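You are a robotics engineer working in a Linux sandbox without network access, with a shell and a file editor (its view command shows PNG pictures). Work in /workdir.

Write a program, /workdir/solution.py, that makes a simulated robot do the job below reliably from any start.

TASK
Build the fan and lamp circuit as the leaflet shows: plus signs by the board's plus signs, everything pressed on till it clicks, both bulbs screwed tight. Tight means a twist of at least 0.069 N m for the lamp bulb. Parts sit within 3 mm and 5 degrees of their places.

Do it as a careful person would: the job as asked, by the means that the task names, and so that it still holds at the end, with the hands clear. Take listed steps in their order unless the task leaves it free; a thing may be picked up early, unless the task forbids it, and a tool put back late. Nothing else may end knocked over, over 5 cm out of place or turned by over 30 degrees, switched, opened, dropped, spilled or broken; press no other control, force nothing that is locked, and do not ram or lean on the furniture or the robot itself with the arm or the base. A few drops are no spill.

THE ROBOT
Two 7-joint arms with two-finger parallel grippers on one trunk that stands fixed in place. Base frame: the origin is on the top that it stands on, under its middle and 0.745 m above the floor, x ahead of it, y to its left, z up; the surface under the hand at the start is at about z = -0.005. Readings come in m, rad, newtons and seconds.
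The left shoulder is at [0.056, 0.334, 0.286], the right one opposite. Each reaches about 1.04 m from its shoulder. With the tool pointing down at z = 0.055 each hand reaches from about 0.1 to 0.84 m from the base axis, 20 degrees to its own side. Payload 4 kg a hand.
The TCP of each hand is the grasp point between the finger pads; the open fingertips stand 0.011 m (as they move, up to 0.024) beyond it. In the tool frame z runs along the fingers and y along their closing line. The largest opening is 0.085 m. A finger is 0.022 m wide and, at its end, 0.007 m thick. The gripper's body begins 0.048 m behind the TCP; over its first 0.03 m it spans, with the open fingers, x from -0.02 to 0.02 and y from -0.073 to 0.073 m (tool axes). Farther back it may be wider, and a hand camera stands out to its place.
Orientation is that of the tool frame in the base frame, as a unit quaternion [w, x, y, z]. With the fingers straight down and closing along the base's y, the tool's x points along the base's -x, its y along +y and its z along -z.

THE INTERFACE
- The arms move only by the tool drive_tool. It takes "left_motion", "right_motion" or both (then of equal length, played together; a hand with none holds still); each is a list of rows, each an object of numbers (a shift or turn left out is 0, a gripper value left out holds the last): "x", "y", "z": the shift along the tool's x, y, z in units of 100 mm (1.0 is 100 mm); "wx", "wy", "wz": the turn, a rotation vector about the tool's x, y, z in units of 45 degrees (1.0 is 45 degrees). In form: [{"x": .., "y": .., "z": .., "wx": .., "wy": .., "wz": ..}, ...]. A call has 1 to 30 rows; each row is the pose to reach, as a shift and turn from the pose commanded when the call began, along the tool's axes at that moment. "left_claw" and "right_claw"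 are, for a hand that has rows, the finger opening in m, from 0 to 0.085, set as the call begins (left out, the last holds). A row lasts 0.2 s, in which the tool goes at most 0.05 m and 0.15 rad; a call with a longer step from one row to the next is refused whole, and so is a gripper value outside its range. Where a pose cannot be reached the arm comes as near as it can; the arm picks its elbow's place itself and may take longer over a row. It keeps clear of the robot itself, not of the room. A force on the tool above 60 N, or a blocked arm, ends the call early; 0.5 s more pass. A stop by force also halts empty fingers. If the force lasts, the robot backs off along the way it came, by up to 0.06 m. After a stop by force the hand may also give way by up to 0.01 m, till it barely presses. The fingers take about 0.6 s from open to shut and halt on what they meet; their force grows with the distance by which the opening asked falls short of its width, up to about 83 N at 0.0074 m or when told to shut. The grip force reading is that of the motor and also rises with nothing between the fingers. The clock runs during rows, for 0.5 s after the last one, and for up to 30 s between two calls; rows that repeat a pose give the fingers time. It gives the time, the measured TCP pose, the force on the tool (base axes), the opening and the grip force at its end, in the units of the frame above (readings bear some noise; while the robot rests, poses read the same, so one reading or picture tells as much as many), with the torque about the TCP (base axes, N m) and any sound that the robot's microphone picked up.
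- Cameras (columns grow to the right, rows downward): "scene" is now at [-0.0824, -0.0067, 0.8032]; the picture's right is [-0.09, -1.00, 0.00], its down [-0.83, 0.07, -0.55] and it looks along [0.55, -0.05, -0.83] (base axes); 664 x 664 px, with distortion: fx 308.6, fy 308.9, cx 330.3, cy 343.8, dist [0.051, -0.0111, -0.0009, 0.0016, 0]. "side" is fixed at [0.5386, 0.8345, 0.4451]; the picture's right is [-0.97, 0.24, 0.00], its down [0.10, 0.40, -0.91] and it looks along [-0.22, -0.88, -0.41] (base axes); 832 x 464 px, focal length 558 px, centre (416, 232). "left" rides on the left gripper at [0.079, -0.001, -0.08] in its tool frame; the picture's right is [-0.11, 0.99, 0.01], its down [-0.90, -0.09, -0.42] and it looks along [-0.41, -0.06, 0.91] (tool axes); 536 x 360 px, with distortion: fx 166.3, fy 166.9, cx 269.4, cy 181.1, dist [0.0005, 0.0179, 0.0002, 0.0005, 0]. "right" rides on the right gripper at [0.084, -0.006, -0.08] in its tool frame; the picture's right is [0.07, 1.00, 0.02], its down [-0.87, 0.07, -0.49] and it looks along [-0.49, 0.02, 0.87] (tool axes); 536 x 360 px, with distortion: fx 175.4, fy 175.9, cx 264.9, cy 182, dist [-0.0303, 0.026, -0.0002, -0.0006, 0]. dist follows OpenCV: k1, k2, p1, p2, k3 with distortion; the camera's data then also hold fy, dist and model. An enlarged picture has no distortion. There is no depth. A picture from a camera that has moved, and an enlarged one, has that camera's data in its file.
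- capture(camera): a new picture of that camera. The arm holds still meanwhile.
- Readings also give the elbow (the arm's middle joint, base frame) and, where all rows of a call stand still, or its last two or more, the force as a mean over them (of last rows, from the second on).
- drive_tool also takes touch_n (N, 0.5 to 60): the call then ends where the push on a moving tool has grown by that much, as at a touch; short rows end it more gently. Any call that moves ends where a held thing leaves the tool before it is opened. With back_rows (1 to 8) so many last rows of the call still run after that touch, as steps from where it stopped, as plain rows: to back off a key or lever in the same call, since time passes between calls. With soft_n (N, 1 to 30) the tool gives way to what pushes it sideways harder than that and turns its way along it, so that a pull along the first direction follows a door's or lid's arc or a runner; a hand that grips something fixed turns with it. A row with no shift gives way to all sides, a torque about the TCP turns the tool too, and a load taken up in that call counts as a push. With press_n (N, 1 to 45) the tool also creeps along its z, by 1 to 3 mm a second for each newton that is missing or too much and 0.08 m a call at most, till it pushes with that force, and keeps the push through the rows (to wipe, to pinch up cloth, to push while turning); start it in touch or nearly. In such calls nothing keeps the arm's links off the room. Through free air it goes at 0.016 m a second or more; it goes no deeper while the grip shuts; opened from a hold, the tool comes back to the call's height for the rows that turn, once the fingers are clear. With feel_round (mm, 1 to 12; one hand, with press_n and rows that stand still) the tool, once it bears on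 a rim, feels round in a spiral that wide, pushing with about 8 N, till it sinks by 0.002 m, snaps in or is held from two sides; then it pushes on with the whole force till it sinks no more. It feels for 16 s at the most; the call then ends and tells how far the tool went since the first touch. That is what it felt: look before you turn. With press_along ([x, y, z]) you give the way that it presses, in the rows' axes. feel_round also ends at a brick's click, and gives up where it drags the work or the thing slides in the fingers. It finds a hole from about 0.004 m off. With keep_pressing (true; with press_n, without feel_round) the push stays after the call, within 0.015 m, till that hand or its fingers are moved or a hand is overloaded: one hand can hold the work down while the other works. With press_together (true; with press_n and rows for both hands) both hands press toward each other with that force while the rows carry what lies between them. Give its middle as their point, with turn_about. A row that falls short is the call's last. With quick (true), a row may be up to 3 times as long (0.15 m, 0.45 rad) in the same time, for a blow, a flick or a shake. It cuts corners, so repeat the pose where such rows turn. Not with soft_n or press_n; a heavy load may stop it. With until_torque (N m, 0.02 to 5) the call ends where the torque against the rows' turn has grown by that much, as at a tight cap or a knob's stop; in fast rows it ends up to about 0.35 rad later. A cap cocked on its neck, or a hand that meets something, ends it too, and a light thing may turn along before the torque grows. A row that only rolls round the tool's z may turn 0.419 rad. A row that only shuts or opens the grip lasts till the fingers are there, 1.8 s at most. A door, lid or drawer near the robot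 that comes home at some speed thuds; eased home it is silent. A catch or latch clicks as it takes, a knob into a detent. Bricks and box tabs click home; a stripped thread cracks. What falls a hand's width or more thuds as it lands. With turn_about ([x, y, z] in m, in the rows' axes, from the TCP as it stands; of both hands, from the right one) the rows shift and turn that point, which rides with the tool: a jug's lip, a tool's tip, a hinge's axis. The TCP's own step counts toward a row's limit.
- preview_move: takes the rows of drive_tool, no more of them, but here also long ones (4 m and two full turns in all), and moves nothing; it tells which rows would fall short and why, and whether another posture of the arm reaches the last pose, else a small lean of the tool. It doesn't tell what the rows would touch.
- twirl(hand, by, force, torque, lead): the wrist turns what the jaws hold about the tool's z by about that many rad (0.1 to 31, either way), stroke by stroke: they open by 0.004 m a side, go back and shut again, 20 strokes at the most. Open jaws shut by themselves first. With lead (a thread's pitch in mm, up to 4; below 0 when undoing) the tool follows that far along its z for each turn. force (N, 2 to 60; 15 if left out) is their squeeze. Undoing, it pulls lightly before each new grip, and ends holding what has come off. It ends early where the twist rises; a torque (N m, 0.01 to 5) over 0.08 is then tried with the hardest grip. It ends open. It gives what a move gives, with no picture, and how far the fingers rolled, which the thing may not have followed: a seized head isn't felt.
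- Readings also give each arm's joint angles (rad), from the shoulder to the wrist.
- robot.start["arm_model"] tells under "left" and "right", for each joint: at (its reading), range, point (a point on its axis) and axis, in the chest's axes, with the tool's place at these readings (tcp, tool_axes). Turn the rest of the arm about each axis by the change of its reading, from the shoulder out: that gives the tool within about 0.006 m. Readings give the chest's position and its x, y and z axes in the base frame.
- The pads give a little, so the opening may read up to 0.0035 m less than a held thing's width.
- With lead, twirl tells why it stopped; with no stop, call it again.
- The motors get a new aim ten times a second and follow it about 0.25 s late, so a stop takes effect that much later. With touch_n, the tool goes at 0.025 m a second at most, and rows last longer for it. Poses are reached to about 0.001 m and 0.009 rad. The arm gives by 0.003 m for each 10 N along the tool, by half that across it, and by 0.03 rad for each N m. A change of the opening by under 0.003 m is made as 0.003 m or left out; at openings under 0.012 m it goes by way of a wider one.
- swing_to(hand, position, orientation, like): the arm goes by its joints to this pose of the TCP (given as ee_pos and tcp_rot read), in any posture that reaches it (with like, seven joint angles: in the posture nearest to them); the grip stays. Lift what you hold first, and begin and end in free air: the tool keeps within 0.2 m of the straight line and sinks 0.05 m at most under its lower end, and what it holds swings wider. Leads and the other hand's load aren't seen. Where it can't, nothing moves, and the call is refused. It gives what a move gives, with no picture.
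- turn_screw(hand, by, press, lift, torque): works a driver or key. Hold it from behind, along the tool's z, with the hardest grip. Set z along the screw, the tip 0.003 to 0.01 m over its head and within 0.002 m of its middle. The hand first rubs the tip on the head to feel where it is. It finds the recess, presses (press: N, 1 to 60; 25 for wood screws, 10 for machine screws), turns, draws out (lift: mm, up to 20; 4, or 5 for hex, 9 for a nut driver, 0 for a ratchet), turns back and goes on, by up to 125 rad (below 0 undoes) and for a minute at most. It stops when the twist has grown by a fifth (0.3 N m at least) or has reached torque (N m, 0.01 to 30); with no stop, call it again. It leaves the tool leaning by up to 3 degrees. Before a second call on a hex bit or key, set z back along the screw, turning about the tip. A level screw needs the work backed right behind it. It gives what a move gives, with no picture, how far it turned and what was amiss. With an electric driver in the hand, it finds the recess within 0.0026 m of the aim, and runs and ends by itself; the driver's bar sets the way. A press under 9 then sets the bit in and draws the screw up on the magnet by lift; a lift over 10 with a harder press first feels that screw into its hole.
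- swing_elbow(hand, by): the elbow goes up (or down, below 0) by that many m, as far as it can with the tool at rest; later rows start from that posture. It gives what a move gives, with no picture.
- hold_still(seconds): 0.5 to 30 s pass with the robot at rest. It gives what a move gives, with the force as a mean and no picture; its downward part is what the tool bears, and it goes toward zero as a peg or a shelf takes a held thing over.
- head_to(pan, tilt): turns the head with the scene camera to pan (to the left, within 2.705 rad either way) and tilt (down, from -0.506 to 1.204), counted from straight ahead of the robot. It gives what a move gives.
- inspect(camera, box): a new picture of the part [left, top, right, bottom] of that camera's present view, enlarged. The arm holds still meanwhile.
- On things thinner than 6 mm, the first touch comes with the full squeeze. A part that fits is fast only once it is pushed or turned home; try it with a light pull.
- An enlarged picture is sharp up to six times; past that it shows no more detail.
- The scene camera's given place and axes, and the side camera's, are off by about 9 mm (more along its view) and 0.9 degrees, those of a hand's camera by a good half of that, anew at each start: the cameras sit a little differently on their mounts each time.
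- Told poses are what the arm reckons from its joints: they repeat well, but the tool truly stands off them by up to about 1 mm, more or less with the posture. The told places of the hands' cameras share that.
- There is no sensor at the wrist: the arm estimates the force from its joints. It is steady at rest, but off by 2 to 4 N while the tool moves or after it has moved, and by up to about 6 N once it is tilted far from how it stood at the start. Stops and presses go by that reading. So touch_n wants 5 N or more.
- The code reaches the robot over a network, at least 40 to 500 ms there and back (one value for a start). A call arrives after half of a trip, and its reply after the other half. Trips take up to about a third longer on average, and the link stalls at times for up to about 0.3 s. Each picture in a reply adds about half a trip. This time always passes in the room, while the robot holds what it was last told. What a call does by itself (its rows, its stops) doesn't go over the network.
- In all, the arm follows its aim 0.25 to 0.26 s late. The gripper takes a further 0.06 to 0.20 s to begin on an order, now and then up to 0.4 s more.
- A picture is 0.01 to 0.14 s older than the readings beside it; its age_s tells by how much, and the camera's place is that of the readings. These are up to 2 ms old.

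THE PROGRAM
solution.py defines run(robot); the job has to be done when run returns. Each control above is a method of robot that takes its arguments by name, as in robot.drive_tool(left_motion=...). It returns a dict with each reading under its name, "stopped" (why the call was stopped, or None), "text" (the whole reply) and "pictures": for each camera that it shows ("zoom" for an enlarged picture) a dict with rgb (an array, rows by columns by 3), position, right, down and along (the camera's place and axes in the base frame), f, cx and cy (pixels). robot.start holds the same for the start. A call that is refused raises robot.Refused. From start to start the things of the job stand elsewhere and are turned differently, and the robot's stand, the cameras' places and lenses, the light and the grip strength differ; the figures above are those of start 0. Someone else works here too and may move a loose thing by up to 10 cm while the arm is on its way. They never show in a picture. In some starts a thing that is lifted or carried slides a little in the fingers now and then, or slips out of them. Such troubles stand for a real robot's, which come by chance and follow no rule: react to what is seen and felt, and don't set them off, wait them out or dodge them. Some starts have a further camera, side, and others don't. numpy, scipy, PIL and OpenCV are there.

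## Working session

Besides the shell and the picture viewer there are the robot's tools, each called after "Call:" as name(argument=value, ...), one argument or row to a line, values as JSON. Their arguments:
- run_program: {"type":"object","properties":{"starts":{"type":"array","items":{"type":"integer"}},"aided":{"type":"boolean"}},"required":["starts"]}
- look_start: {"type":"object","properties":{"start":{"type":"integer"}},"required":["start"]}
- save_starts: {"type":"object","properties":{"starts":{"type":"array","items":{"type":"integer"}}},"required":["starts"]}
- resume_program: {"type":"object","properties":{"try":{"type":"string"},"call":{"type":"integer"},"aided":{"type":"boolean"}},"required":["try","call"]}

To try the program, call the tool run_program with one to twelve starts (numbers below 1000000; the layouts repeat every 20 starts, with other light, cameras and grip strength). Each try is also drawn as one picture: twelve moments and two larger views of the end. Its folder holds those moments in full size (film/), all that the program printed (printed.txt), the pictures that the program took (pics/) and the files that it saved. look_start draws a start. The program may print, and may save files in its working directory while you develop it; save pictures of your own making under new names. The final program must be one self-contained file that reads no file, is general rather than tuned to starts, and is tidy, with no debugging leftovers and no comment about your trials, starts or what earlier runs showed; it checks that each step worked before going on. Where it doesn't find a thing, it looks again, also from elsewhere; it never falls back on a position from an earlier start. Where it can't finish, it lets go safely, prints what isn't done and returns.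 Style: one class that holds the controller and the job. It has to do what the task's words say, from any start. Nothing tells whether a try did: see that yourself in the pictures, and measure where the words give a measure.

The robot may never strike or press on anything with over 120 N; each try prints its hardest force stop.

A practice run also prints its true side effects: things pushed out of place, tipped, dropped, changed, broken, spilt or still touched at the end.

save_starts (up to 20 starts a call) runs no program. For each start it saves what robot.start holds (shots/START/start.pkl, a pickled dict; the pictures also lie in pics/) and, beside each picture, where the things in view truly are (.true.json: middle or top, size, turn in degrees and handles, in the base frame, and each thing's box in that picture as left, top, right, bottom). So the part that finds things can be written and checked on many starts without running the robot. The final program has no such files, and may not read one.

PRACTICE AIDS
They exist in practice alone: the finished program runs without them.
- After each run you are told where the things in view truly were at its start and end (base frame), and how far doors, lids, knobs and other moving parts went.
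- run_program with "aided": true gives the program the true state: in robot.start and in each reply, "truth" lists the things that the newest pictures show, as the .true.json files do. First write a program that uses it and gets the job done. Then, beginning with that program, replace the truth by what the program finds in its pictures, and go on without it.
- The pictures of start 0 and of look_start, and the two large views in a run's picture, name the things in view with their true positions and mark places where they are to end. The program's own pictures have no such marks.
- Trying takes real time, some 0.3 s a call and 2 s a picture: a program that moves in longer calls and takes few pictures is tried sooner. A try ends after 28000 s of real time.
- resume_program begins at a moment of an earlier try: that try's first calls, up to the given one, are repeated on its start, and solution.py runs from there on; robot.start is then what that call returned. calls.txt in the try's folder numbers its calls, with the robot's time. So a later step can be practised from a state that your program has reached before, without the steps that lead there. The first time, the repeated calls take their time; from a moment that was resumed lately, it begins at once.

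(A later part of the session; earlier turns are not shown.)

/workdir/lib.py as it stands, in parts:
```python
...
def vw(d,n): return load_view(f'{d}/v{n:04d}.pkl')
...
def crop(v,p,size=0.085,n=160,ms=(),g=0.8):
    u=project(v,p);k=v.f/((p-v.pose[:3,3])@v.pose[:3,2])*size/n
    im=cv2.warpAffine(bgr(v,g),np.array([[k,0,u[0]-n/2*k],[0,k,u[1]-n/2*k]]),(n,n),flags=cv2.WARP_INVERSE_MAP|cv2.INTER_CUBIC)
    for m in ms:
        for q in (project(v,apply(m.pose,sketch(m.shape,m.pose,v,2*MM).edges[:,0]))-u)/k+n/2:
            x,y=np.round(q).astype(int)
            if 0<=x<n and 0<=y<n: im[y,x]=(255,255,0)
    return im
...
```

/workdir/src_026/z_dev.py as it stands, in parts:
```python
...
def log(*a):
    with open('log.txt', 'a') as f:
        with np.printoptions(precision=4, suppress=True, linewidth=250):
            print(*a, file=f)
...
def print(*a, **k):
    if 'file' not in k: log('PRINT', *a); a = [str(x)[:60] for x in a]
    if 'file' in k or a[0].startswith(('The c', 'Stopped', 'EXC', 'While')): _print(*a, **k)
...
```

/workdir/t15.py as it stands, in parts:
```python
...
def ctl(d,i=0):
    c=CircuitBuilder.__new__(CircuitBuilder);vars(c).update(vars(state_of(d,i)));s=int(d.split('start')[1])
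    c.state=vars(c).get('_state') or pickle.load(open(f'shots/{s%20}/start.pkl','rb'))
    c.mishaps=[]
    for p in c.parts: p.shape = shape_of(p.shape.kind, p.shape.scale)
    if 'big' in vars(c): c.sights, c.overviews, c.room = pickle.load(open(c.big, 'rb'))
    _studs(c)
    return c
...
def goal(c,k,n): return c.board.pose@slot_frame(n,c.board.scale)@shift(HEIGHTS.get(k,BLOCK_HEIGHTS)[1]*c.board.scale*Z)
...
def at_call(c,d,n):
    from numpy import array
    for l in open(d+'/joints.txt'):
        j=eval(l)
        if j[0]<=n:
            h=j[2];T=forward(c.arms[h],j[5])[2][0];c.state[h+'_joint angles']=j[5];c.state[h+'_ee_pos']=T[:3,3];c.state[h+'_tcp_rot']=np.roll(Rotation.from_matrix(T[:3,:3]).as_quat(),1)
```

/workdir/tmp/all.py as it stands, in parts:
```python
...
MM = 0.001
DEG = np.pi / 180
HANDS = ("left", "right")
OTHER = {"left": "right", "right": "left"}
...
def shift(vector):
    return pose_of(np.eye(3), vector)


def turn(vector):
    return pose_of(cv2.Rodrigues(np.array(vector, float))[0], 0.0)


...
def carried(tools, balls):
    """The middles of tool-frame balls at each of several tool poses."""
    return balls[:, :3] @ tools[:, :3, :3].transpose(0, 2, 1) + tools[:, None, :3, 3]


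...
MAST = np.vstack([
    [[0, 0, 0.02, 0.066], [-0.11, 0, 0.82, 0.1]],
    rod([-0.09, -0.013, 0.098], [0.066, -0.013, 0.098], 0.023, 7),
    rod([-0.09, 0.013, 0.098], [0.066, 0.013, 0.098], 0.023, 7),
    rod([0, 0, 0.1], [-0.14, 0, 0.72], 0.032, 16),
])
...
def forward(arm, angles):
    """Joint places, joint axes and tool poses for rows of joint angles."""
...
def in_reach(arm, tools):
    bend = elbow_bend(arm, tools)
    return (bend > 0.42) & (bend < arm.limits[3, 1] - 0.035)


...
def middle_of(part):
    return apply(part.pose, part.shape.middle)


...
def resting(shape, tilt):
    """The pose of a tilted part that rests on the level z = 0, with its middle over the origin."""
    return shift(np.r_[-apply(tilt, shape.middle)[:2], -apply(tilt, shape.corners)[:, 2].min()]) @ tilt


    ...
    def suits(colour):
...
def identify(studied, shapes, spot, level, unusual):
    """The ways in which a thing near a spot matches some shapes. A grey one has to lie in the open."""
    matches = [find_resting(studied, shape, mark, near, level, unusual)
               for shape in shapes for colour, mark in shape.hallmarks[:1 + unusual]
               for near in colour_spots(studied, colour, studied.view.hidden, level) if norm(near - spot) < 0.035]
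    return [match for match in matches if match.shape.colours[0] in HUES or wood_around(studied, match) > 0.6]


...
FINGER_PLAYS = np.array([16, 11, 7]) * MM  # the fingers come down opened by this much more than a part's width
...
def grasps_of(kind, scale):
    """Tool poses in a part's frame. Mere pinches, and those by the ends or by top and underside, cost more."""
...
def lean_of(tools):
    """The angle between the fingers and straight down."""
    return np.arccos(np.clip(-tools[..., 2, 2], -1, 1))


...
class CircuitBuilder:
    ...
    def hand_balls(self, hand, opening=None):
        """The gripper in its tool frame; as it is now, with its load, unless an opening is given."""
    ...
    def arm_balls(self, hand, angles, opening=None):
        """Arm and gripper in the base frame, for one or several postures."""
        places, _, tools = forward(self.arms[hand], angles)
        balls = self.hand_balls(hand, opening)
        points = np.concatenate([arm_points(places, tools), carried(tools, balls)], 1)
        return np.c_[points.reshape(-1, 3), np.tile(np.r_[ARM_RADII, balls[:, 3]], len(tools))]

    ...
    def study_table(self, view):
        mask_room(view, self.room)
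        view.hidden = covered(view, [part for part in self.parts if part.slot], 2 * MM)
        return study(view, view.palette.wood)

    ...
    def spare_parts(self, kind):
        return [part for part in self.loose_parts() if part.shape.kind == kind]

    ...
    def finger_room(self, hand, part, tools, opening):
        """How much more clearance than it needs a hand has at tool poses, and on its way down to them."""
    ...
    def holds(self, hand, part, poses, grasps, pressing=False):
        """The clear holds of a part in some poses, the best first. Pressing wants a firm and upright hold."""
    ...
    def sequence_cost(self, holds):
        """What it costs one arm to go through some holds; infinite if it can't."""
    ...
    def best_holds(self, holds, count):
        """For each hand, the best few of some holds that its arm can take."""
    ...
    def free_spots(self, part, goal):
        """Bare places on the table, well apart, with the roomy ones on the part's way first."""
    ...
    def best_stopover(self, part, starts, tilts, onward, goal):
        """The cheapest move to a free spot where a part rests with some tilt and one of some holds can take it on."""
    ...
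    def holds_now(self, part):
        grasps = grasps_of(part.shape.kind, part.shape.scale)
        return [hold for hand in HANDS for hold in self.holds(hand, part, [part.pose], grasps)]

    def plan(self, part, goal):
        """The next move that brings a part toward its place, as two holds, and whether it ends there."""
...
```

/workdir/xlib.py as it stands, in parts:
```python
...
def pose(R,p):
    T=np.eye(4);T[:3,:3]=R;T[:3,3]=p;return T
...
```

```bash
cd /workdir && cat > t41.py <<'E'
from t15 import *
import re,ast
c=ctl('runs/028_start213')
rows=[]
def gaps(h,q,o):
    A=c.arm_balls(h,q,.085);B=c.arm_balls(OTHER[h],o,.085);out=[]
    for b in (B,c.arms[OTHER[h]].column,MAST):
        D=norm(A[:,None,:3]-b[:,:3],axis=2)-A[:,None,3]-b[:,3];i,j=np.unravel_index(D.argmin(),D.shape);out.append(round(D.min()*1000))
    b=c.arms[h].column;A=A[9:]
    D=norm(A[:,None,:3]-b[:,:3],axis=2)-A[:,None,3]-b[:,3];i,j=np.unravel_index(D.argmin(),D.shape);out.append((round(D.min()*1000),int(i)+9,int(j)))
    A=c.arm_balls(h,q,.085);b=A[:9];A=A[13:]
    D=norm(A[:,None,:3]-b[:,:3],axis=2)-A[:,None,3]-b[:,3];i,j=np.unravel_index(D.argmin(),D.shape);out.append((round(D.min()*1000),int(i)+13,int(j)))
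    return out
for d in sorted(glob.glob('runs/02[5-9]_*')+glob.glob('runs/03*_*')):
    try: J=[ast.literal_eval(l) for l in open(d+'/joints.txt')]
    except Exception: continue
    def other(n,h):
        o=[j[5] for j in J if j[0]<n and j[2]==OTHER[h] and j[1]!='hold_still']
        return np.array(o[-1]) if o else None
    seen=set()
    for l in open(d+'/log.txt'):
        if 'REFUSED' in l:
            n=int(l.split()[0][1:]);h=l.split()[2];a,b=[np.array(re.findall(r'-?\d+\.?\d*',x),float) for x in re.findall(r'\[(.*?)\]',l)]
            if tuple(b) in seen: continue
            seen.add(tuple(b))
            print(d[-3:],n,h[0],'dq',np.abs(a-b).max().round(2),forward(c.arms[h],b)[2][0,:3,3].round(2),gaps(h,b,other(n,h)))
    for j in J:
        if j[1] in('swing_to',) and other(j[0],j[2]) is not None: rows.append((d[-3:],j[0],j[2],gaps(j[2],np.array(j[5]),other(j[0],j[2]))))
for k in range(5):
    print(k,[(r[0],r[1],r[3][k]) for r in sorted(rows,key=lambda r:r[3][k])[:10]])
E
OMP_NUM_THREADS=1 python t41.py
```

```text
144 501 l dq 1.77 [ 0.44 -0.44  0.23] [167, 280, 215, (534, 9, 7), (152, 55, 8)]
146 544 l dq 1.42 [0.53 0.28 0.28] [342, 441, 123, (252, 9, 7), (179, 55, 8)]
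146 545 l dq 1.13 [0.49 0.33 0.13] [274, 338, 173, (245, 9, 7), (179, 55, 8)]
146 635 r dq 3.23 [0.53 0.37 0.13] [192, 143, 165, (467, 9, 7), (180, 55, 8)]
147 543 l dq 1.38 [0.58 0.22 0.37] [399, 496, 114, (235, 9, 7), (190, 55, 8)]
147 544 l dq 1.08 [0.56 0.22 0.26] [272, 358, 89, (251, 9, 7), (187, 55, 8)]
147 755 l dq 1.07 [0.61 0.31 0.34] [222, 246, 94, (262, 9, 7), (189, 55, 8)]
147 755 l dq 0.53 [0.58 0.41 0.54] [384, 461, 86, (264, 9, 7), (190, 55, 8)]
159 274 l dq 1.83 [0.36 0.21 0.34] [284, 404, 106, (207, 39, 7), (103, 55, 8)]
159 385 r dq 4.06 [ 0.41 -0.2   0.12] [265, 254, 161, (236, 28, 4), (156, 55, 8)]
201 204 l dq 1.48 [ 0.09 -0.24  0.14] [82, 1, 103, (390, 9, 7), (150, 55, 8)]
202 604 r dq 1.22 [0.55 0.29 0.13] [175, 175, 142, (389, 9, 7), (185, 55, 8)]
207 425 l dq 1.38 [0.59 0.23 0.39] [442, 497, 117, (243, 9, 7), (190, 55, 8)]
207 426 l dq 1.38 [0.53 0.28 0.18] [227, 248, 107, (275, 9, 7), (180, 55, 8)]
207 427 l dq 1.4 [0.45 0.37 0.13] [185, 167, 113, (259, 48, 4), (165, 55, 8)]
207 465 l dq 1.61 [ 0.44 -0.33  0.27] [85, 149, 68, (391, 9, 7), (189, 55, 8)]
207 466 l dq 1.6 [ 0.28 -0.22  0.14] [117, 102, 77, (402, 9, 7), (165, 55, 8)]
207 466 l dq 0.82 [ 0.44 -0.32  0.26] [90, 147, 69, (392, 9, 7), (188, 55, 8)]
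207 467 l dq 1.31 [ 0.23 -0.21  0.13] [116, 75, 78, (403, 9, 7), (159, 55, 8)]
209 450 l dq 1.61 [ 0.39 -0.41  0.17] [141, 128, 180, (424, 9, 7), (188, 55, 8)]
209 450 l dq 0.84 [ 0.41 -0.36  0.15] [180, 162, 167, (389, 9, 7), (190, 55, 8)]
209 451 l dq 1.51 [ 0.39 -0.42  0.18] [133, 123, 185, (436, 9, 7), (186, 55, 8)]
209 540 l dq 1.56 [ 0.4  -0.02  0.23] [411, 362, 285, (293, 9, 7), (175, 55, 8)]
211 128 r dq 0.99 [ 0.2  -0.38  0.28] [227, 396, 219, (39, 39, 7), (6, 59, 1)]
211 131 r dq 0.09 [ 0.2  -0.39  0.29] [242, 415, 227, (47, 35, 7), (12, 59, 1)]
212 453 l dq 1.26 [ 0.54 -0.41  0.22] [144, 158, 91, (515, 9, 7), (169, 55, 8)]
220 600 r dq 0.99 [ 0.53 -0.49  0.16] [376, 489, 252, (220, 10, 7), (178, 55, 8)]
0 [('203', 240, 24), ('202', 134, 26), ('202', 635, 27), ('202', 643, 30), ('203', 136, 31), ('203', 151, 31), ('206', 224, 31), ('206', 230, 31), ('206', 231, 31), ('213', 193, 33)]
1 [('220', 465, 1), ('202', 478, 6), ('206', 357, 10), ('216', 182, 10), ('146', 300, 11), ('208', 383, 13), ('212', 336, 13), ('217', 433, 13), ('208', 253, 14), ('145', 618, 15)]
2 [('146', 299, 14), ('209', 327, 14), ('147', 667, 17), ('220', 554, 19), ('144', 891, 21), ('202', 264, 21), ('204', 573, 23), ('206', 368, 28), ('214', 321, 29), ('220', 293, 29)]
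3 [('201', 211, (2, 13, 3)), ('217', 237, (10, 16, 4)), ('217', 218, (20, 45, 7)), ('203', 346, (24, 43, 7)), ('203', 340, (26, 25, 7)), ('144', 653, (26, 43, 7)), ('215', 300, (28, 59, 7)), ('218', 102, (30, 45, 7)), ('159', 130, (32, 25, 7)), ('159', 920, (32, 25, 7))]
4 [('211', 130, (16, 59, 1)), ('206', 123, (24, 59, 0)), ('217', 237, (25, 56, 0)), ('215', 300, (33, 59, 0)), ('203', 340, (34, 28, 0)), ('217', 126, (34, 59, 0)), ('211', 129, (35, 59, 1)), ('215', 315, (37, 28, 0)), ('208', 108, (40, 48, 0)), ('215', 106, (41, 59, 0))]
```

```bash
cd /workdir && grep -nE "PRINT|PLAN|SAVED" runs/028_start215/log.txt | grep -B3 -A2 "other arm" | cut -c1-170; grep -nE "PRINT|PLAN|SAVED" runs/026_start206/log.txt | grep -B3 -A2 "other arm" | cut -c1-170
```

```text
316:PLAN resistor right lean 10 play 16 at [0.172 0.232] -> right lean 10 play 16 at [0.295 0.145] w 20.3 True
343:SAVED 295 cpu 51
344:PLAN resistor left lean -10 play 16 at [ 0.21  -0.297] -> left lean -10 play 16 at [0.299 0.094] w 20.3 True
347:PRINT resistor: the other arm is in the way; trying again
348:PLAN resistor left lean 10 play 16 at [ 0.21  -0.297] -> left lean 10 play 16 at [0.299 0.094] w 20.3 True
350:PRINT resistor: the other arm is in the way; trying again
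351:PLAN resistor left lean -10 play 16 at [ 0.21  -0.297] -> left lean -10 play 16 at [0.299 0.094] w 20.3 True
353:PRINT resistor: the other arm is in the way; trying again
354:PLAN resistor right lean 20 play 16 at [ 0.21  -0.297] -> right lean 20 play 16 at [0.299 0.094] w 20.3 True
363:PRINT resistor: it no longer lies as it did; trying again
382:PLAN resistor left lean -10 play 16 at [ 0.181 -0.361] -> left lean -10 play 16 at [0.299 0.094] w 20.3 True
386:PRINT resistor: the other arm is in the way; trying again
387:PLAN resistor left lean -10 play 16 at [ 0.181 -0.361] -> left lean -10 play 16 at [0.299 0.094] w 20.3 True
389:PRINT resistor: the other arm is in the way; trying again
390:PLAN resistor right lean -30 play 16 at [ 0.181 -0.361] -> right lean -30 play 16 at [0.299 0.094] w 20.3 True
416:SAVED 345 cpu 77
231:PLAN bridge left lean 0 play 16 at [ 0.346 -0.31 ] -> left lean 0 play 16 at [ 0.365 -0.084] w 21.5 True
241:PRINT bridge: it no longer lies as it did; trying again
243:PLAN bridge left lean 10 play 16 at [ 0.281 -0.371] -> left lean 10 play 16 at [ 0.365 -0.084] w 21.5 True
245:PRINT bridge: the other arm is in the way; trying again
246:PLAN bridge left lean -10 play 16 at [ 0.281 -0.371] -> left lean -10 play 16 at [ 0.365 -0.084] w 21.5 True
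248:PRINT bridge: the other arm is in the way; trying again
249:PLAN bridge right lean 10 play 16 at [ 0.281 -0.371] -> right lean 10 play 16 at [ 0.365 -0.084] w 21.5 True
277:SAVED 252 cpu 54
--
410:PLAN resistor right lean 20 play 16 at [-0.012  0.231] -> right lean 20 play 16 at [0.27 0.01] w 21.5 True
445:SAVED 379 cpu 88
446:PLAN buzzer left lean -10 play 16 at [-0.051 -0.226] -> left lean -10 play 16 at [ 0.316 -0.107] w 21.5 True
448:PRINT buzzer: the other arm is in the way; trying again
449:PLAN buzzer left lean 10 play 16 at [-0.051 -0.226] -> left lean 10 play 16 at [ 0.316 -0.107] w 21.5 True
482:SAVED 406 cpu 95
```

```bash
cd /workdir && grep -nE "PRINT|PLAN|SAVED|measure|FOUND|review True" runs/028_start212/log.txt | grep -A22 -B2 -m1 "PLAN red bulb" | cut -c1-170; ls runs/028_start212/s*.pkl
```

```text
579: measure off 0.4 col 0.64 out 0.49 shown 1.00
596:SAVED 479 cpu 83
597:PLAN red bulb right lean -7 play 16 at [ 0.432 -0.415] -> right lean -7 play 16 at [ 0.48  -0.441] w 23.6 False
602: measure off 1.9 col 0.29 out 0.37 shown 1.00
605: measure off 1.7 col 0.09 out 0.34 shown 1.00
615:PLAN red bulb right lean -7 play 16 at [ 0.48  -0.441] -> right lean -7 play 16 at [ 0.48  -0.441] w 23.6 False
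620: measure off 1.1 col 0.30 out 0.39 shown 1.00
623: measure off 0.9 col 0.10 out 0.38 shown 1.00
633:PLAN red bulb right lean -7 play 16 at [ 0.48  -0.441] -> right lean -7 play 16 at [ 0.48  -0.441] w 23.6 False
638: measure off 1.5 col 0.29 out 0.44 shown 1.00
641: measure off 1.1 col 0.10 out 0.37 shown 1.00
651:PLAN red bulb right lean -7 play 16 at [ 0.48  -0.441] -> right lean -7 play 16 at [ 0.48  -0.441] w 23.6 False
656: measure off 0.4 col 0.30 out 0.43 shown 1.00
659: measure off 0.6 col 0.10 out 0.38 shown 1.00
669:PLAN red bulb right lean -7 play 16 at [ 0.48  -0.441] -> right lean -7 play 16 at [ 0.48  -0.441] w 23.6 False
674: measure off 1.2 col 0.30 out 0.45 shown 1.00
677: measure off 0.5 col 0.11 out 0.38 shown 1.00
687:PLAN red bulb right lean -7 play 16 at [ 0.48  -0.441] -> right lean -7 play 16 at [ 0.48  -0.441] w 23.6 False
692: measure off 1.4 col 0.32 out 0.43 shown 1.00
695: measure off 1.0 col 0.12 out 0.38 shown 1.00
705:PLAN red bulb right lean -7 play 16 at [ 0.48  -0.441] -> right lean -7 play 16 at [ 0.48  -0.441] w 23.6 False
710: measure off 1.4 col 0.33 out 0.43 shown 1.00
713: measure off 0.9 col 0.10 out 0.37 shown 1.00
723:PLAN red bulb right lean -7 play 16 at [ 0.48  -0.441] -> right lean -7 play 16 at [ 0.48  -0.441] w 23.6 False
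728: measure off 0.2 col 0.30 out 0.41 shown 1.00
runs/028_start212/s0173.pkl
runs/028_start212/s0192.pkl
runs/028_start212/s0210.pkl
runs/028_start212/s0232.pkl
runs/028_start212/s0251.pkl
runs/028_start212/s0274.pkl
runs/028_start212/s0294.pkl
runs/028_start212/s0314.pkl
runs/028_start212/s0335.pkl
runs/028_start212/s0383.pkl
runs/028_start212/s0404.pkl
runs/028_start212/s0426.pkl
runs/028_start212/s0479.pkl
```

```bash
cd /workdir && sed -n 597,616p runs/028_start212/log.txt | cut -c1-170; cat src/e_match.py; cat pv.py
```

```text
PLAN red bulb right lean -7 play 16 at [ 0.432 -0.415] -> right lean -7 play 16 at [ 0.48  -0.441] w 23.6 False
  #480 t=803.3 swing R dq=0.01 p=[0.4235,-0.4177,0.1369] F=[1.7,-0.8,1.2] w=0.0396 g=0.0
  #481 picture right f=368.5
 review False
  #482 picture right f=849.3
 measure off 1.9 col 0.29 out 0.37 shown 1.00
  #483 t=805.2 drive R claw=0.0396 d=[10.7,1.3,79.3] n=3 p=[0.4249,-0.4184,0.0574] F=[0.5,0.0,1.1] w=0.0396 g=0.1
  #484 picture right f=649.6
 measure off 1.7 col 0.09 out 0.34 shown 1.00
  #485 t=807.4 drive R touch_n=10 d=[4.4,0.2,29.7] n=1 p=[0.426,-0.419,0.0272] F=[2.5,-1.3,2.3] w=0.0396 g=0.1
  #486 t=808.6 drive R claw=0.0 d=[0.0,0.0,0.0] n=1 p=[0.4257,-0.4188,0.0273] F=[2.5,-1.6,2.7] w=0.0236 g=46.7
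  #487 t=810.5 drive R d=[-13.3,0.2,-110.9] n=6 p=[0.4259,-0.4184,0.1395] F=[2.3,-0.9,-1.4] w=0.0236 g=46.6
  #488 t=815.8 swing R dq=0.017 p=[0.4797,-0.4318,0.1366] F=[-1.3,0.2,1.6] w=0.0236 g=46.9
 held
  #489 t=817.9 drive R d=[11.6,-0.0,94.6] n=4 p=[0.4811,-0.4312,0.0418] F=[1.2,-0.2,-0.1] w=0.0236 g=46.9
  #490 t=819.7 drive R touch_n=7 d=[1.9,0.0,15.9] n=6 p=[0.4807,-0.4314,0.0272] F=[2.3,-1.2,4.0] w=0.0236 g=46.6
  #491 t=821.5 drive R claw=0.0396 d=[0.0,0.0,0.0] n=1 p=[0.48,-0.4322,0.0262] F=[1.0,-1.5,0.8] w=0.04 g=0.1
  #492 t=823.3 drive R d=[-13.5,-0.2,-112.0] n=6 p=[0.48,-0.4322,0.1396] F=[-0.3,-0.6,-2.0] w=0.04 g=0.0
PLAN red bulb right lean -7 play 16 at [ 0.48  -0.441] -> right lean -7 play 16 at [ 0.48  -0.441] w 23.6 False
  #493 t=826.6 swing R dq=0.044 p=[0.4802,-0.4323,0.1382] F=[0.4,-1.1,0.3] w=0.04 g=0.0


# ---------------------------------------------------------------- finding parts in pictures

# Hue and its tolerance in degrees, and the least saturation.
HUES = {"red": (2, 13, 0.3), "orange": (26, 10, 0.35), "yellow": (50, 8, 0.25), "gold": (46, 14, 0.3),
        "green": (126, 18, 0.15), "teal": (172, 24, 0.15), "blue": (218, 13, 0.2), "navy": (226, 15, 0.15),
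        "purple": (272, 18, 0.15), "pink": (340, 17, 0.17)}
# The range of log brightness, against the board's face in the same light.
GREYS = {"white": (-0.55, 2), "steel": (-1.5, 2), "black": (-5, -0.6)}
# Places round the board (in its frame) at which to look for parts, and where to look from.
STATIONS = ((-0.32, 0.13, 0), (-0.3, -0.15, 0), (0, -0.2, 0), (0.3, -0.15, 0), (0.32, 0.13, 0))
SEARCH_OFFSETS = np.array([[0, 0, 0.35], [0.14, 0.05, 0.32], [0.02, -0.15, 0.32], [-0.05, 0.15, 0.32]])
COMPASS = np.array([X, -X, Y, -Y])
# Steps to each side in a search for a pose: along x, y and z, and about them.
SWEEPING, SLIDING, LYING = (25, 25, 1, 0, 0, 0), (4, 4, 0, 0, 0, 0), (2, 2, 0, 0, 0, 2)
FLOATING, TUMBLING = (2, 2, 3, 0, 0, 0), (1, 1, 1, 1, 1, 1)
FACE_TINT = np.array([0.0, 0.0, -0.08], np.float32)  # the board's face against white, as log colour


def ramp(values, start, end):
    return np.clip((values - start) / (end - start), 0, 1)


def standing_out(view, colours, ground):
    """How surely each pixel is not of the ground's colour (0 to 1), and the light's strength there."""
    off, light = (colours - ground) @ CHROMA, (colours - ground).mean(2)
    window = (int(0.12 * view.f / view.pose[2, 3]),) * 2
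    for limit in (0.1, 0.07, 0.05):
        plain = ((norm(off, axis=2) < limit) & (view.hidden == 0)).astype(np.float32)
        off -= cv2.blur(off * plain[..., None], window) / (cv2.blur(plain, window) + 0.05)[..., None]
    level = np.median(light[plain > 0][::7]) if plain.mean() > 0.02 else 0.0
    return np.maximum(ramp(norm(off, axis=2), 0.04, 0.1), ramp(light - level, 0.45, 0.65)), light - level


def edge_field(view):
    """For each pixel the sharpness of an edge through it, times the cosine and sine of twice its angle."""
    colours = cv2.GaussianBlur(log_colours(view), (0, 0), 1)
    colours = np.dstack([colours.mean(2), 1.5 * colours @ CHROMA])
    across, down = (cv2.Sobel(colours, -1, *order, scale=1 / 8) for order in ((1, 0), (0, 1)))
    power = (across**2 + down**2).sum(2)
    scale = cv2.dilate(power, np.ones((5, 5))) + 8 * np.median(power[::3, ::3]) + 1e-4
    return np.dstack([(across**2 - down**2).sum(2), 2 * (across * down).sum(2)]) / scale[..., None]


def study(view, ground):
    """Prepares a picture for matching: how well each pixel suits each colour (-1 to 1), and its edges."""
    colours = cv2.GaussianBlur(log_colours(view), (0, 0), 1.3)
    strange, light = standing_out(view, colours, ground)
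    light += (ground - view.palette.face).mean()
    hue, saturation, _ = cv2.split(cv2.cvtColor(np.exp(colours - view.palette.face + FACE_TINT), cv2.COLOR_RGB2HSV))

    @lru_cache(None)
    def suits(colour):
        match = 0.7
        if colour in HUES:
            middle, tolerance, least = HUES[colour]
            off = np.abs((hue - middle + 180) % 360 - 180)
            match = ramp(off, tolerance + 12, tolerance - 3) * ramp(saturation, 0.7 * least, 1.3 * least)
        elif colour in GREYS:
            low, high = GREYS[colour]
            match = ramp(saturation, 0.35, 0.2) * ramp(np.minimum(light - low, high - light), -0.25, 0.1)
        return (strange * (0.6 + 1.4 * match) - 1).astype(np.float32)

    return Record(view=view, suits=suits, strange=strange, edges=edge_field(view))


def rate_poses(studied, shape, poses, blur):
    """How well a part fits a picture in poses close to one another: in colour, in its edges, and how much shows."""
    view, central = studied.view, poses[len(poses) // 2]
    drawn = sketch(shape, central, view, np.clip(2 * blur, 2 * MM, 3 * MM))
    edges = drawn.edges[::2 if blur > MM else 1]

    def read(image, points):
        pixels = project(view, carried(poses, points))
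        shown = sample(view.hidden, pixels, 1) == 0
        return sample(image, pixels, 0), shown

    colour, count = np.zeros(len(poses)), np.zeros(len(poses))
    for piece in np.unique(drawn.pieces):
        values, shown = read(studied.suits(shape.colours[piece]), drawn.surface[drawn.pieces == piece])
        colour, count = colour + (values * shown).sum(1), count + shown.sum(1)
    values, shown = read(studied.suits(shape.colours[0]), drawn.halo)
    colour -= (np.maximum(values, 0) * shown).sum(1)
    start, end = (project(view, apply(central, edges[:, 0] + length * edges[:, 1])) for length in (0, MM))
    angles = 2 * heading((end - start).T)
    spread = blur * view.f / (apply(inv(view.pose) @ central, shape.middle)[2])
    values, shown = read(cv2.GaussianBlur(studied.edges, (0, 0), spread) * np.hypot(1, spread), edges[:, 0])
    outline = -((values[..., 0] * np.cos(angles) + values[..., 1] * np.sin(angles)) * shown).sum(1)
    return colour / max(count.max(), 1), outline / max(shown.sum(1).max(), 1), count / len(drawn.surface)


def best_match(studies, shape, pose, step, counts):
    """The pose, on a grid round a given one, in which a part fits some pictures best."""
    steps = [step * np.arange(-count, count + 1) for count in counts]
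    if not shape.symmetry and pose[2, 2] > 0.9:
        steps[5] = [0]
    offsets, pivot = np.array(list(product(*steps[:3]))), apply(pose, shape.middle)
    turned = [shift(pivot) @ turn(np.divide(twist, 0.7 * shape.radius)) @ shift(-pivot) @ pose
              for twist in product(*steps[3:])]
    poses = np.repeat(turned, len(offsets), 0)
    poses[:, :3, 3] += np.tile(offsets, (len(turned), 1))
    colour, outline, shown = np.mean([rate_poses(studied, shape, poses, 0.6 * step) for studied in studies], 0)
    best = (colour + outline).argmax()
    return Record(shape=shape, pose=poses[best], colour=colour[best], outline=outline[best], shown=shown[best],
                  quality=(colour[best] + outline[best]) / 2 * np.sqrt(shown[best]))


def sharpen(studies, shape, pose, steps, counts=LYING):
    for step in steps:
        match = best_match(studies, shape, pose, step * MM, counts)
        pose = match.pose
    return match


def quality_of(match):
    return match.quality


def mismatch(eye, shape, pose, other):
    """How far a part's corners in two poses seem apart at most, as a length across the line of sight."""
    ways = [unit(apply(either, shape.corners) - eye) for either in (pose, other)]
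    return norm(ways[0] - ways[1], axis=1).max() * norm(apply(pose, shape.middle) - eye)


def promise_of(match):
    return 3 * match.colour + match.outline


def find_resting(studied, shape, mark, spot, level, unusual):
    """The best pose of a part that rests on a level, with a point of it seen in the direction of a spot."""
    pixel, rough = project(studied.view, spot), []
    for pose in rest_poses(shape, unusual):
        point = apply(pose, mark)
        moved = shift(on_level(studied.view, pixel, level + point[2]) - point) @ pose
        rough.append(best_match([studied], shape, moved, 3 * MM, SLIDING))
    rough.sort(key=promise_of, reverse=True)
    if rough[0].colour < 0.1:
        return rough[0]
    ways_up = {tuple(np.round(match.pose[2, :3], 2)): match for match in reversed(rough[3:])}
    match = max((sharpen([studied], shape, match.pose, (1.5, 0.6)) for match in (*rough[:3], *ways_up.values())),
                key=quality_of)
    return sharpen([studied], shape, match.pose, (0.5, 0.2))


def colour_votes(studied, colour, places, known):
    """How much of a colour shows in the direction of some places, apart from known parts."""
    view = studied.view
    explained = covered(view, [part for part in known if colour in part.shape.colours], MM) > 0
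    spread = 5 * MM * view.f / norm(view.pose[:3, 3] - places.mean(0))
    suits = cv2.GaussianBlur(np.where(explained, 0, np.maximum(studied.suits(colour), 0)), (0, 0), spread)
    return sample(suits, project(view, places)[None], 0)[0]


def crispness_of(match):
    return match.colour + 2 * match.outline


def find_adrift(studies, shape, starts, counts):
    """The best pose, at any tilt, of a part near one of some poses, from pictures taken from several sides."""
    rough = sorted((best_match(studies, shape, pose, 3.3 * MM, counts) for pose in starts), key=crispness_of)
    match = max((sharpen(studies, shape, match.pose, (3, 2, 1.5, 1, 0.7), TUMBLING) for match in rough[-24:]),
                key=crispness_of)
    return sharpen(studies, shape, match.pose, (0.7, 0.5, 0.3, 0.2), TUMBLING)


def wood_around(studied, match):
    """The share of a match's surroundings in which a picture shows the bare top."""
    view = studied.view
    pixels = project(view, apply(match.pose, sketch(match.shape, match.pose, view, 3 * MM).halo))[None]
    return np.mean((sample(studied.strange, pixels, 1) < 0.9) & (sample(view.hidden, pixels, 1) == 0))


def is_gone(studied, part):
    """Whether a picture plainly shows that a part is no longer in its place."""
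    view = studied.view
    if not in_picture(view, project(view, middle_of(part))) or unit(view.pose[:3, 3] - middle_of(part))[2] < 0.7:
        return False
    colour, _, shown = rate_poses(studied, part.shape, part.pose[None], MM)
    return shown[0] > 0.7 and colour[0] < 0


def covered(view, parts, margin):
    """The pixels that are hidden, or lie within a margin of some parts."""
    image = view.hidden.copy()
    around = margin * np.vstack([np.eye(3), -np.eye(3)])
    for part in parts:
        for piece in part.shape.pieces:
            paint_hull(image, view, (apply(part.pose, piece)[:, None] + around).reshape(-1, 3))
    return image


def colour_spots(studied, colour, skipped, table):
    """The places, just above the table, of patches that have a colour and about a part's size."""
    view = studied.view
    mask = ((studied.suits(colour) > 0.3) & (skipped == 0)).astype(np.uint8)
    _, _, sizes, middles = cv2.connectedComponentsWithStats(cv2.morphologyEx(mask, cv2.MORPH_OPEN, np.ones((3, 3))))
    spots = on_level(view, middles[1:], table + 12 * MM)
    areas = sizes[1:, cv2.CC_STAT_AREA] * ((spots - view.pose[:3, 3]) @ view.pose[:3, 2] / view.f / MM) ** 2
    steep = unit(view.pose[:3, 3] - spots)[:, 2] > 0.68
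    return [spots[index] for index in np.argsort(-areas) if steep[index] and 90 < areas[index] < 4500]


def identify(studied, shapes, spot, level, unusual):
    """The ways in which a thing near a spot matches some shapes. A grey one has to lie in the open."""
    matches = [find_resting(studied, shape, mark, near, level, unusual)
               for shape in shapes for colour, mark in shape.hallmarks[:1 + unusual]
               for near in colour_spots(studied, colour, studied.view.hidden, level) if norm(near - spot) < 0.035]
    return [match for match in matches if match.shape.colours[0] in HUES or wood_around(studied, match) > 0.6]


def map_clutter(sights, table):
    """Where the wooden top is bare, and a grid of distances from whatever else stands on it.

    A thing is taken to reach as high as no picture shows wood behind it.
    """
    grid = level_grid(MAP_LOW, MAP_HIGH, table, MAP_CELL)
    codes = [(1 + (sight.strange > 0.5).astype(np.uint8)) * (sight.view.hidden == 0) for sight in sights]
    votes = np.array([sample(code, project(sight.view, grid), 0) for sight, code in zip(sights, codes)])
    bare = (votes == 1).sum(0) > 0.15 * (votes == 2).sum(0)
    taken = ndimage.binary_opening((votes == 2).any(0) & ~bare, np.ones((2, 2)))
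    columns = grid[taken][:, None] + np.arange(MAP_LEVELS)[:, None] * MAP_CELL * Z
    clear = np.zeros(columns.shape[:2], bool)
    for sight, code in zip(sights, codes):
        pixels = np.clip(np.round(project(sight.view, columns)).astype(int) + 1, 0, np.add(code.shape[::-1], 1))
        clear |= np.pad(ndimage.binary_erosion(code == 1, iterations=2), 1)[pixels[..., 1], pixels[..., 0]]
    free = np.ones((*bare.shape, MAP_LEVELS), bool)
    free[taken] = np.cumsum(clear, axis=1) > 0
    return bare, ((ndimage.distance_transform_edt(free) - 0.5) * MAP_CELL).astype(np.float32)
from lib import *
import sys
# pv.py run scale cols n1 n2 ...
d=sorted(glob.glob(f'runs/{sys.argv[1]}*'))[-1];ims=[]
for n in sys.argv[4:]:
    v=vw(d,max(k for k in [int(f[-8:-4]) for f in glob.glob(d+"/v*.pkl")] if k<=int(n)));im=bgr(v);cv2.drawContours(im,cv2.findContours(v.hidden,cv2.RETR_LIST,cv2.CHAIN_APPROX_NONE)[0],-1,(0,255,0),1);ims.append(im)
cv2.imwrite('tmp/a.png',mont(ims,int(sys.argv[3]),float(sys.argv[2]),sys.argv[4:]))
```

```bash
cd /workdir && cat > t42.py <<'E'
from t15 import *
d='runs/028_start212'
c=ctl(d,-1);p=c.spare_parts('red bulb')[0]
print(p.pose.round(3),p.quality,c.room.table,c.board.scale)
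ims=[]
for n in (481,482,484,495,497):
    v=vw(d,n);st=c.study_table(v)
    sp=middle_of(p) if n<490 else np.array([.48,-.424,c.room.table+.011])
    ms=identify(st,[p.shape],sp,c.room.table,True)
    print(n,[(round(m.colour,2),round(m.outline,2),m.pose[:3,2].round(2)) for m in ms])
    ims.append(crop(v,sp,0.07,240,ms));ims.append(crop(v,sp,0.07,240))
    s=Record(**{**vars(v),'rgb':np.dstack([(st.suits('red')+1)*127,(st.suits('steel')+1)*127,st.strange*255]).astype(np.uint8)})
    ims.append(crop(s,sp,0.07,240,g=1))
cv2.imwrite('tmp/a.png',np.hstack([np.vstack(ims[i:i+3]) for i in range(0,15,3)]))
E
OMP_NUM_THREADS=1 python t42.py
```

```text
[[ 0.355 -0.13  -0.926  0.432]
 [-0.935 -0.049 -0.351 -0.415]
 [ 0.     0.99  -0.139  0.012]
 [ 0.     0.     0.     1.   ]] 0.6370214444246939 -0.001032891835178006 0.0010719800819877993
481 [(np.float64(0.34), np.float64(0.45), array([-0.94, -0.32, -0.14]))]
482 [(np.float64(0.29), np.float64(0.37), array([-0.94, -0.32, -0.14]))]
484 [(np.float64(0.04), np.float64(0.72), array([-0.96, -0.26, -0.14]))]
495 [(np.float64(0.3), np.float64(0.41), array([ 0.02,  0.99, -0.14]))]
497 [(np.float64(0.05), np.float64(0.76), array([ 0.  ,  0.99, -0.14]))]
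```

View /workdir/tmp/a.png

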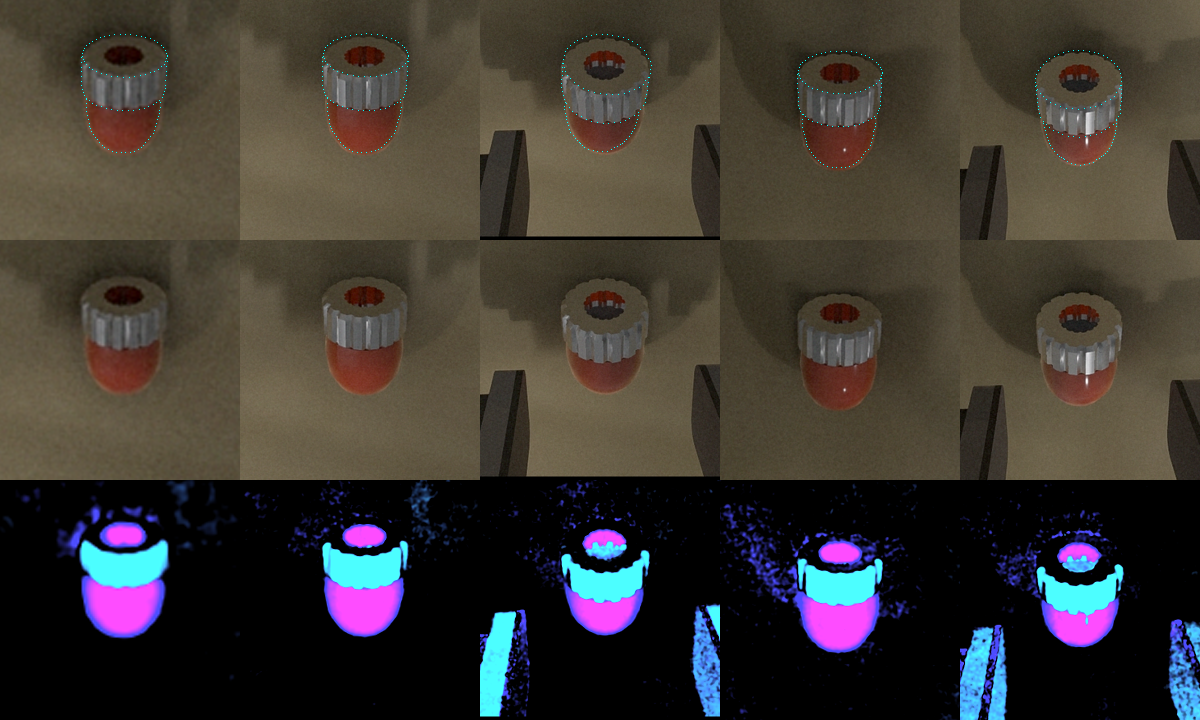

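```bash
cd /workdir && cat > t43.py <<'E'
from t15 import *
d='runs/028_start212'
c=ctl(d,-1);p=c.spare_parts('red bulb')[0];G=goal(c,'red bulb','left lamp');print(G[:3,3],c.board.pose[:3,3])
shape=p.shape;c.known_ways={}
grasps, starts = grasps_of(shape.kind, shape.scale), c.holds_now(p)
H=lambda h:(h.hand[0],round(lean_of(h.tool)/DEG),round(h.grasp.lean/DEG),round(h.cost,1),round(c.sequence_cost([h]),1))
print(len(starts));print([H(h) for h in starts if lean_of(h.grasp.pose)<61*DEG])
goals = [G @ turn(yaw * DEG * Z) for yaw in range(0, 360, shape.symmetry or 30)]
ends = [hold for hand in HANDS for hold in c.holds(hand, p, goals, grasps, pressing=True)]
print(len(ends),[H(h) for h in c.best_holds(ends,2)])
print([s[:2].round(2) for s in islice(c.free_spots(p,G[:3,3]),40)])
for g in grasps:
    T=p.pose@g.pose
    if lean_of(g.pose)<61*DEG and lean_of(T)<61*DEG: print(round(g.lean/DEG),round(lean_of(T)/DEG),round(T[2,1],2),[ (in_reach(c.arms[h],T),[round(c.finger_room(h,p,T[None],g.width+pl)[0],4) for pl in FINGER_PLAYS]) for h in HANDS])
E
OMP_NUM_THREADS=1 python t43.py 2>&1 | sed 's/np.float64//g;s/array//g;s/np.//g'
```

```text
[ 0.3998 -0.0156  0.0314] [ 0.3698 -0.065   0.0143]
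20
[]
288 [('l', 0, 0, (0.1), (0.8)), ('l', 0, 0, (0.1), (0.8)), ('r', 0, 0, (0.0), (0.3)), ('r', 0, 0, (0.0), (0.3))]
[([ 0.48, -0.42]), ([ 0.44, -0.48]), ([ 0.5 , -0.48]), ([ 0.54, -0.42]), ([ 0.56, -0.48]), ([ 0.4 , -0.36]), ([ 0.6 , -0.42]), ([ 0.32, -0.44]), ([ 0.3, -0.5]), ([ 0.62, -0.48]), ([ 0.18, -0.1 ]), ([ 0.42, -0.54]), ([ 0.26, -0.46]), ([ 0.48, -0.54]), ([ 0.28, -0.34]), ([ 0.64, -0.38]), ([ 0.56, -0.36]), ([ 0.26, -0.4 ]), ([ 0.12, -0.18]), ([ 0.24, -0.52]), ([ 0.54, -0.54]), ([0.16, 0.12]), ([ 0.24, -0.3 ]), ([ 0.2 , -0.22]), ([0.2 , 0.18]), ([ 0.2 , -0.48]), ([ 0.38, -0.3 ]), ([0.26, 0.18]), ([0.12, 0.16]), ([ 0.6 , -0.54]), ([ 0.66, -0.44]), ([0.36, 0.2 ]), ([ 0.16, -0.52]), ([ 0.12, -0.1 ]), ([0.2 , 0.06]), ([ 0.66, -0.52]), ([ 0.22, -0.36]), ([0.5 , 0.32]), ([0.6 , 0.34]), ([0.32, 0.16])]
55 51 0.5 [(False_, [(-1.0), (-1.0), (-1.0)]), (True_, [(-1.0), (-1.0), (-1.0)])]
45 53 0.0 [(False_, [(-1.0), (-1.0), (-1.0)]), (False_, [(-1.0), (-1.0), (-1.0)])]
50 48 0.0 [(False_, [(-1.0), (-1.0), (-1.0)]), (False_, [(0.089), (0.089), (0.089)])]
55 43 0.0 [(False_, [(0.0913), (0.0913), (0.0913)]), (False_, [(0.0913), (0.0913), (0.0913)])]
60 38 0.0 [(False_, [(0.0941), (0.0941), (0.0941)]), (False_, [(0.0941), (0.0941), (0.0941)])]
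55 51 -0.5 [(True_, [(-1.0), (-1.0), (-1.0)]), (False_, [(-1.0), (-1.0), (-1.0)])]
-55 51 -0.5 [(False_, [(-1.0), (-1.0), (-1.0)]), (True_, [(-1.0), (-1.0), (-1.0)])]
-60 38 -0.0 [(False_, [(0.1027), (0.1029), (0.1029)]), (False_, [(0.1027), (0.1029), (0.1029)])]
-55 43 -0.0 [(False_, [(0.1007), (0.1008), (0.1009)]), (False_, [(0.1007), (0.1008), (0.1009)])]
-50 48 -0.0 [(False_, [(0.0988), (0.0989), (0.099)]), (False_, [(0.0988), (0.0989), (0.099)])]
-45 53 -0.0 [(False_, [(0.0971), (0.0973), (0.0974)]), (False_, [(0.0971), (0.0973), (0.0974)])]
-55 51 0.5 [(True_, [(-1.0), (-1.0), (-1.0)]), (False_, [(-1.0), (-1.0), (-1.0)])]
```

```bash
cd /workdir && cat > t43.py <<'E'
from t15 import *
d='runs/028_start212'
c=ctl(d,-1);p=c.spare_parts('red bulb')[0];G=goal(c,'red bulb','left lamp')
a,b,f=c.plan(p,G);p.pose=b.pose;print(p.pose.round(3));at_call(c,d,492)
shape=p.shape;c.known_ways={}
grasps, starts = grasps_of(shape.kind, shape.scale), c.holds_now(p)
H=lambda h:(h.hand[0],round(lean_of(h.tool)/DEG),round(h.grasp.lean/DEG),round(h.cost,1),round(c.sequence_cost([h]),1))
print(len(starts));print([H(h) for h in starts if lean_of(h.grasp.pose)<61*DEG])
goals = [G @ turn(yaw * DEG * Z) for yaw in range(0, 360, shape.symmetry or 30)]
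ends = c.best_holds([hold for hand in HANDS for hold in c.holds(hand, p, goals, grasps, pressing=True)],2)
print(c.best_stopover(p,starts,[np.eye(4)],ends,G[:3,3])[0])
S=c.best_holds([h for h in starts if lean_of(h.grasp.pose)<61*DEG],4)
for spot in islice(c.free_spots(p,G[:3,3]),6):
    poses=[shift(spot) @ turn(yaw * DEG * Z) @ resting(shape, np.eye(4)) for yaw in range(0,360,30)]
    print(spot[:2].round(2),[H(h) for hand in HANDS for h in c.holds(hand,p,poses,[h.grasp for h in S if h.hand==hand])][:8])
E
OMP_NUM_THREADS=1 python t43.py 2>&1 | sed 's/np.float64//g;s/array//g;s/np\.//g'
```

```text
[[-1.     0.     0.     0.48 ]
 [ 0.     0.139  0.99  -0.441]
 [ 0.     0.99  -0.139  0.012]
 [ 0.     0.     0.     1.   ]]
23
[('l', 38, -60, (1.1), (2.5)), ('l', 43, -55, (1.4), (2.7)), ('l', 48, -50, (1.9), (3.2)), ('r', 38, -60, (1.1), (1.7)), ('r', 43, -55, (1.4), (2.0)), ('r', 48, -50, (1.9), (2.6))]
inf
[ 0.48 -0.42] []
[ 0.54 -0.42] []
[ 0.48 -0.48] []
[ 0.42 -0.48] []
[ 0.54 -0.48] []
[ 0.6  -0.42] []
```

```bash
cd /workdir && cat >> t43.py <<'E'
print([H(h) for h in S])
spot=np.array([.48,-.42,c.room.table]);poses=np.array([shift(spot) @ turn(yaw * DEG * Z) @ resting(shape, np.eye(4)) for yaw in range(0,360,30)])
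for h in S[:3]+S[-3:]:
    T=poses@h.grasp.pose;balls=c.hand_balls(h.hand,h.grasp.width+.007);P=carried(T,balls)
    needed = balls[:, 3] + np.where(balls[:, 3] < 8 * MM, 1.2 * MM, 5 * MM);hh=(P[0,:,2]-needed-c.room.table)
    print(H(h),(c.finger_room(h.hand,p,T,h.grasp.width+.007)*1000).round(),in_reach(c.arms[h.hand],T)*1,hh.min(),balls[hh.argmin()])
for g in grasps:
    T=p.pose@g.pose
    if lean_of(g.pose)<61*DEG and lean_of(T)<61*DEG and abs(T[2,1])<.1:
        balls=c.hand_balls('right',g.width+.007);needed = balls[:, 3] + np.where(balls[:, 3] < 8 * MM, 1.2 * MM, 5 * MM)
        print(round(g.lean/DEG),round(lean_of(T)/DEG),[(in_reach(c.arms[h],T),round(c.finger_room(h,p,T[None],g.width+.007)[0],4)) for h in HANDS],(carried(T[None],balls)[0,:,2]-needed-c.room.table).min())
E
OMP_NUM_THREADS=1 python t43.py 2>&1 | sed 's/np.float64//g;s/array//g;s/np\.//g' | tail -15
```

```text
[('l', 38, -60, (1.1), (2.5)), ('l', 43, -55, (1.4), (2.7)), ('l', 48, -50, (1.9), (3.2)), ('r', 38, -60, (1.1), (1.7)), ('r', 43, -55, (1.4), (2.0)), ('r', 48, -50, (1.9), (2.6))]
('l', 38, -60, (1.1), (2.5)) [-1000. -1000. -1000. -1000. -1000. -1000. -1000. -1000. -1000. -1000. -1000. -1000.] [1 1 1 0 0 0 0 0 0 0 0 0] -0.02817534385240668 [ 0.0809  0.0026 -0.0942  0.024 ]
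('l', 43, -55, (1.4), (2.7)) [-1000. -1000. -1000. -1000. -1000. -1000. -1000. -1000. -1000. -1000. -1000. -1000.] [1 1 1 0 0 0 0 0 0 0 0 0] -0.01619509947884868 [ 0.0809  0.0026 -0.0942  0.024 ]
('l', 48, -50, (1.9), (3.2)) [-1000. -1000. -1000. -1000. -1000. -1000. -1000. -1000. -1000. -1000. -1000. -1000.] [1 1 1 0 0 0 0 0 0 0 0 0] -0.0042955648016706535 [ 0.0809  0.0026 -0.0942  0.024 ]
('r', 38, -60, (1.1), (1.7)) [-1000. -1000. -1000. -1000. -1000. -1000. -1000. -1000. -1000. -1000. -1000. -1000.] [1 1 0 0 1 1 1 1 1 1 1 1] -0.024852561814764633 [ 0.0802 -0.0064 -0.0996  0.024 ]
('r', 43, -55, (1.4), (2.0)) [-1000. -1000. -1000. -1000. -1000. -1000. -1000. -1000. -1000. -1000. -1000. -1000.] [1 1 0 0 1 1 1 1 1 1 1 1] -0.012508860201014556 [ 0.0802 -0.0064 -0.0996  0.024 ]
('r', 48, -50, (1.9), (2.6)) [-1000. -1000. -1000. -1000. -1000. -1000. -1000. -1000. -1000. -1000. -1000. -1000.] [1 1 0 0 1 1 1 1 1 1 1 1] -0.00027392279036087853 [ 0.0802 -0.0064 -0.0996  0.024 ]
45 53 [(True_, (-1.0)), (True_, (-1.0))] -0.008597301379670194
50 48 [(True_, (-1.0)), (True_, (-0.0291))] 0.0011075085539865182
55 43 [(True_, (-0.0196)), (True_, (-0.0173))] 0.0009808192667168005
60 38 [(True_, (-0.0089)), (True_, (-0.0058))] 0.0008326946954120371
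-60 38 [(True_, (0.0232)), (True_, (0.0232))] 0.0008326946954120337
-55 43 [(True_, (0.0136)), (True_, (0.0136))] 0.0009808192667168005
-50 48 [(True_, (0.0041)), (True_, (0.0041))] 0.0011075085539865148
-45 53 [(True_, (-0.0053)), (True_, (-0.0053))] 0.00121179837524797
```

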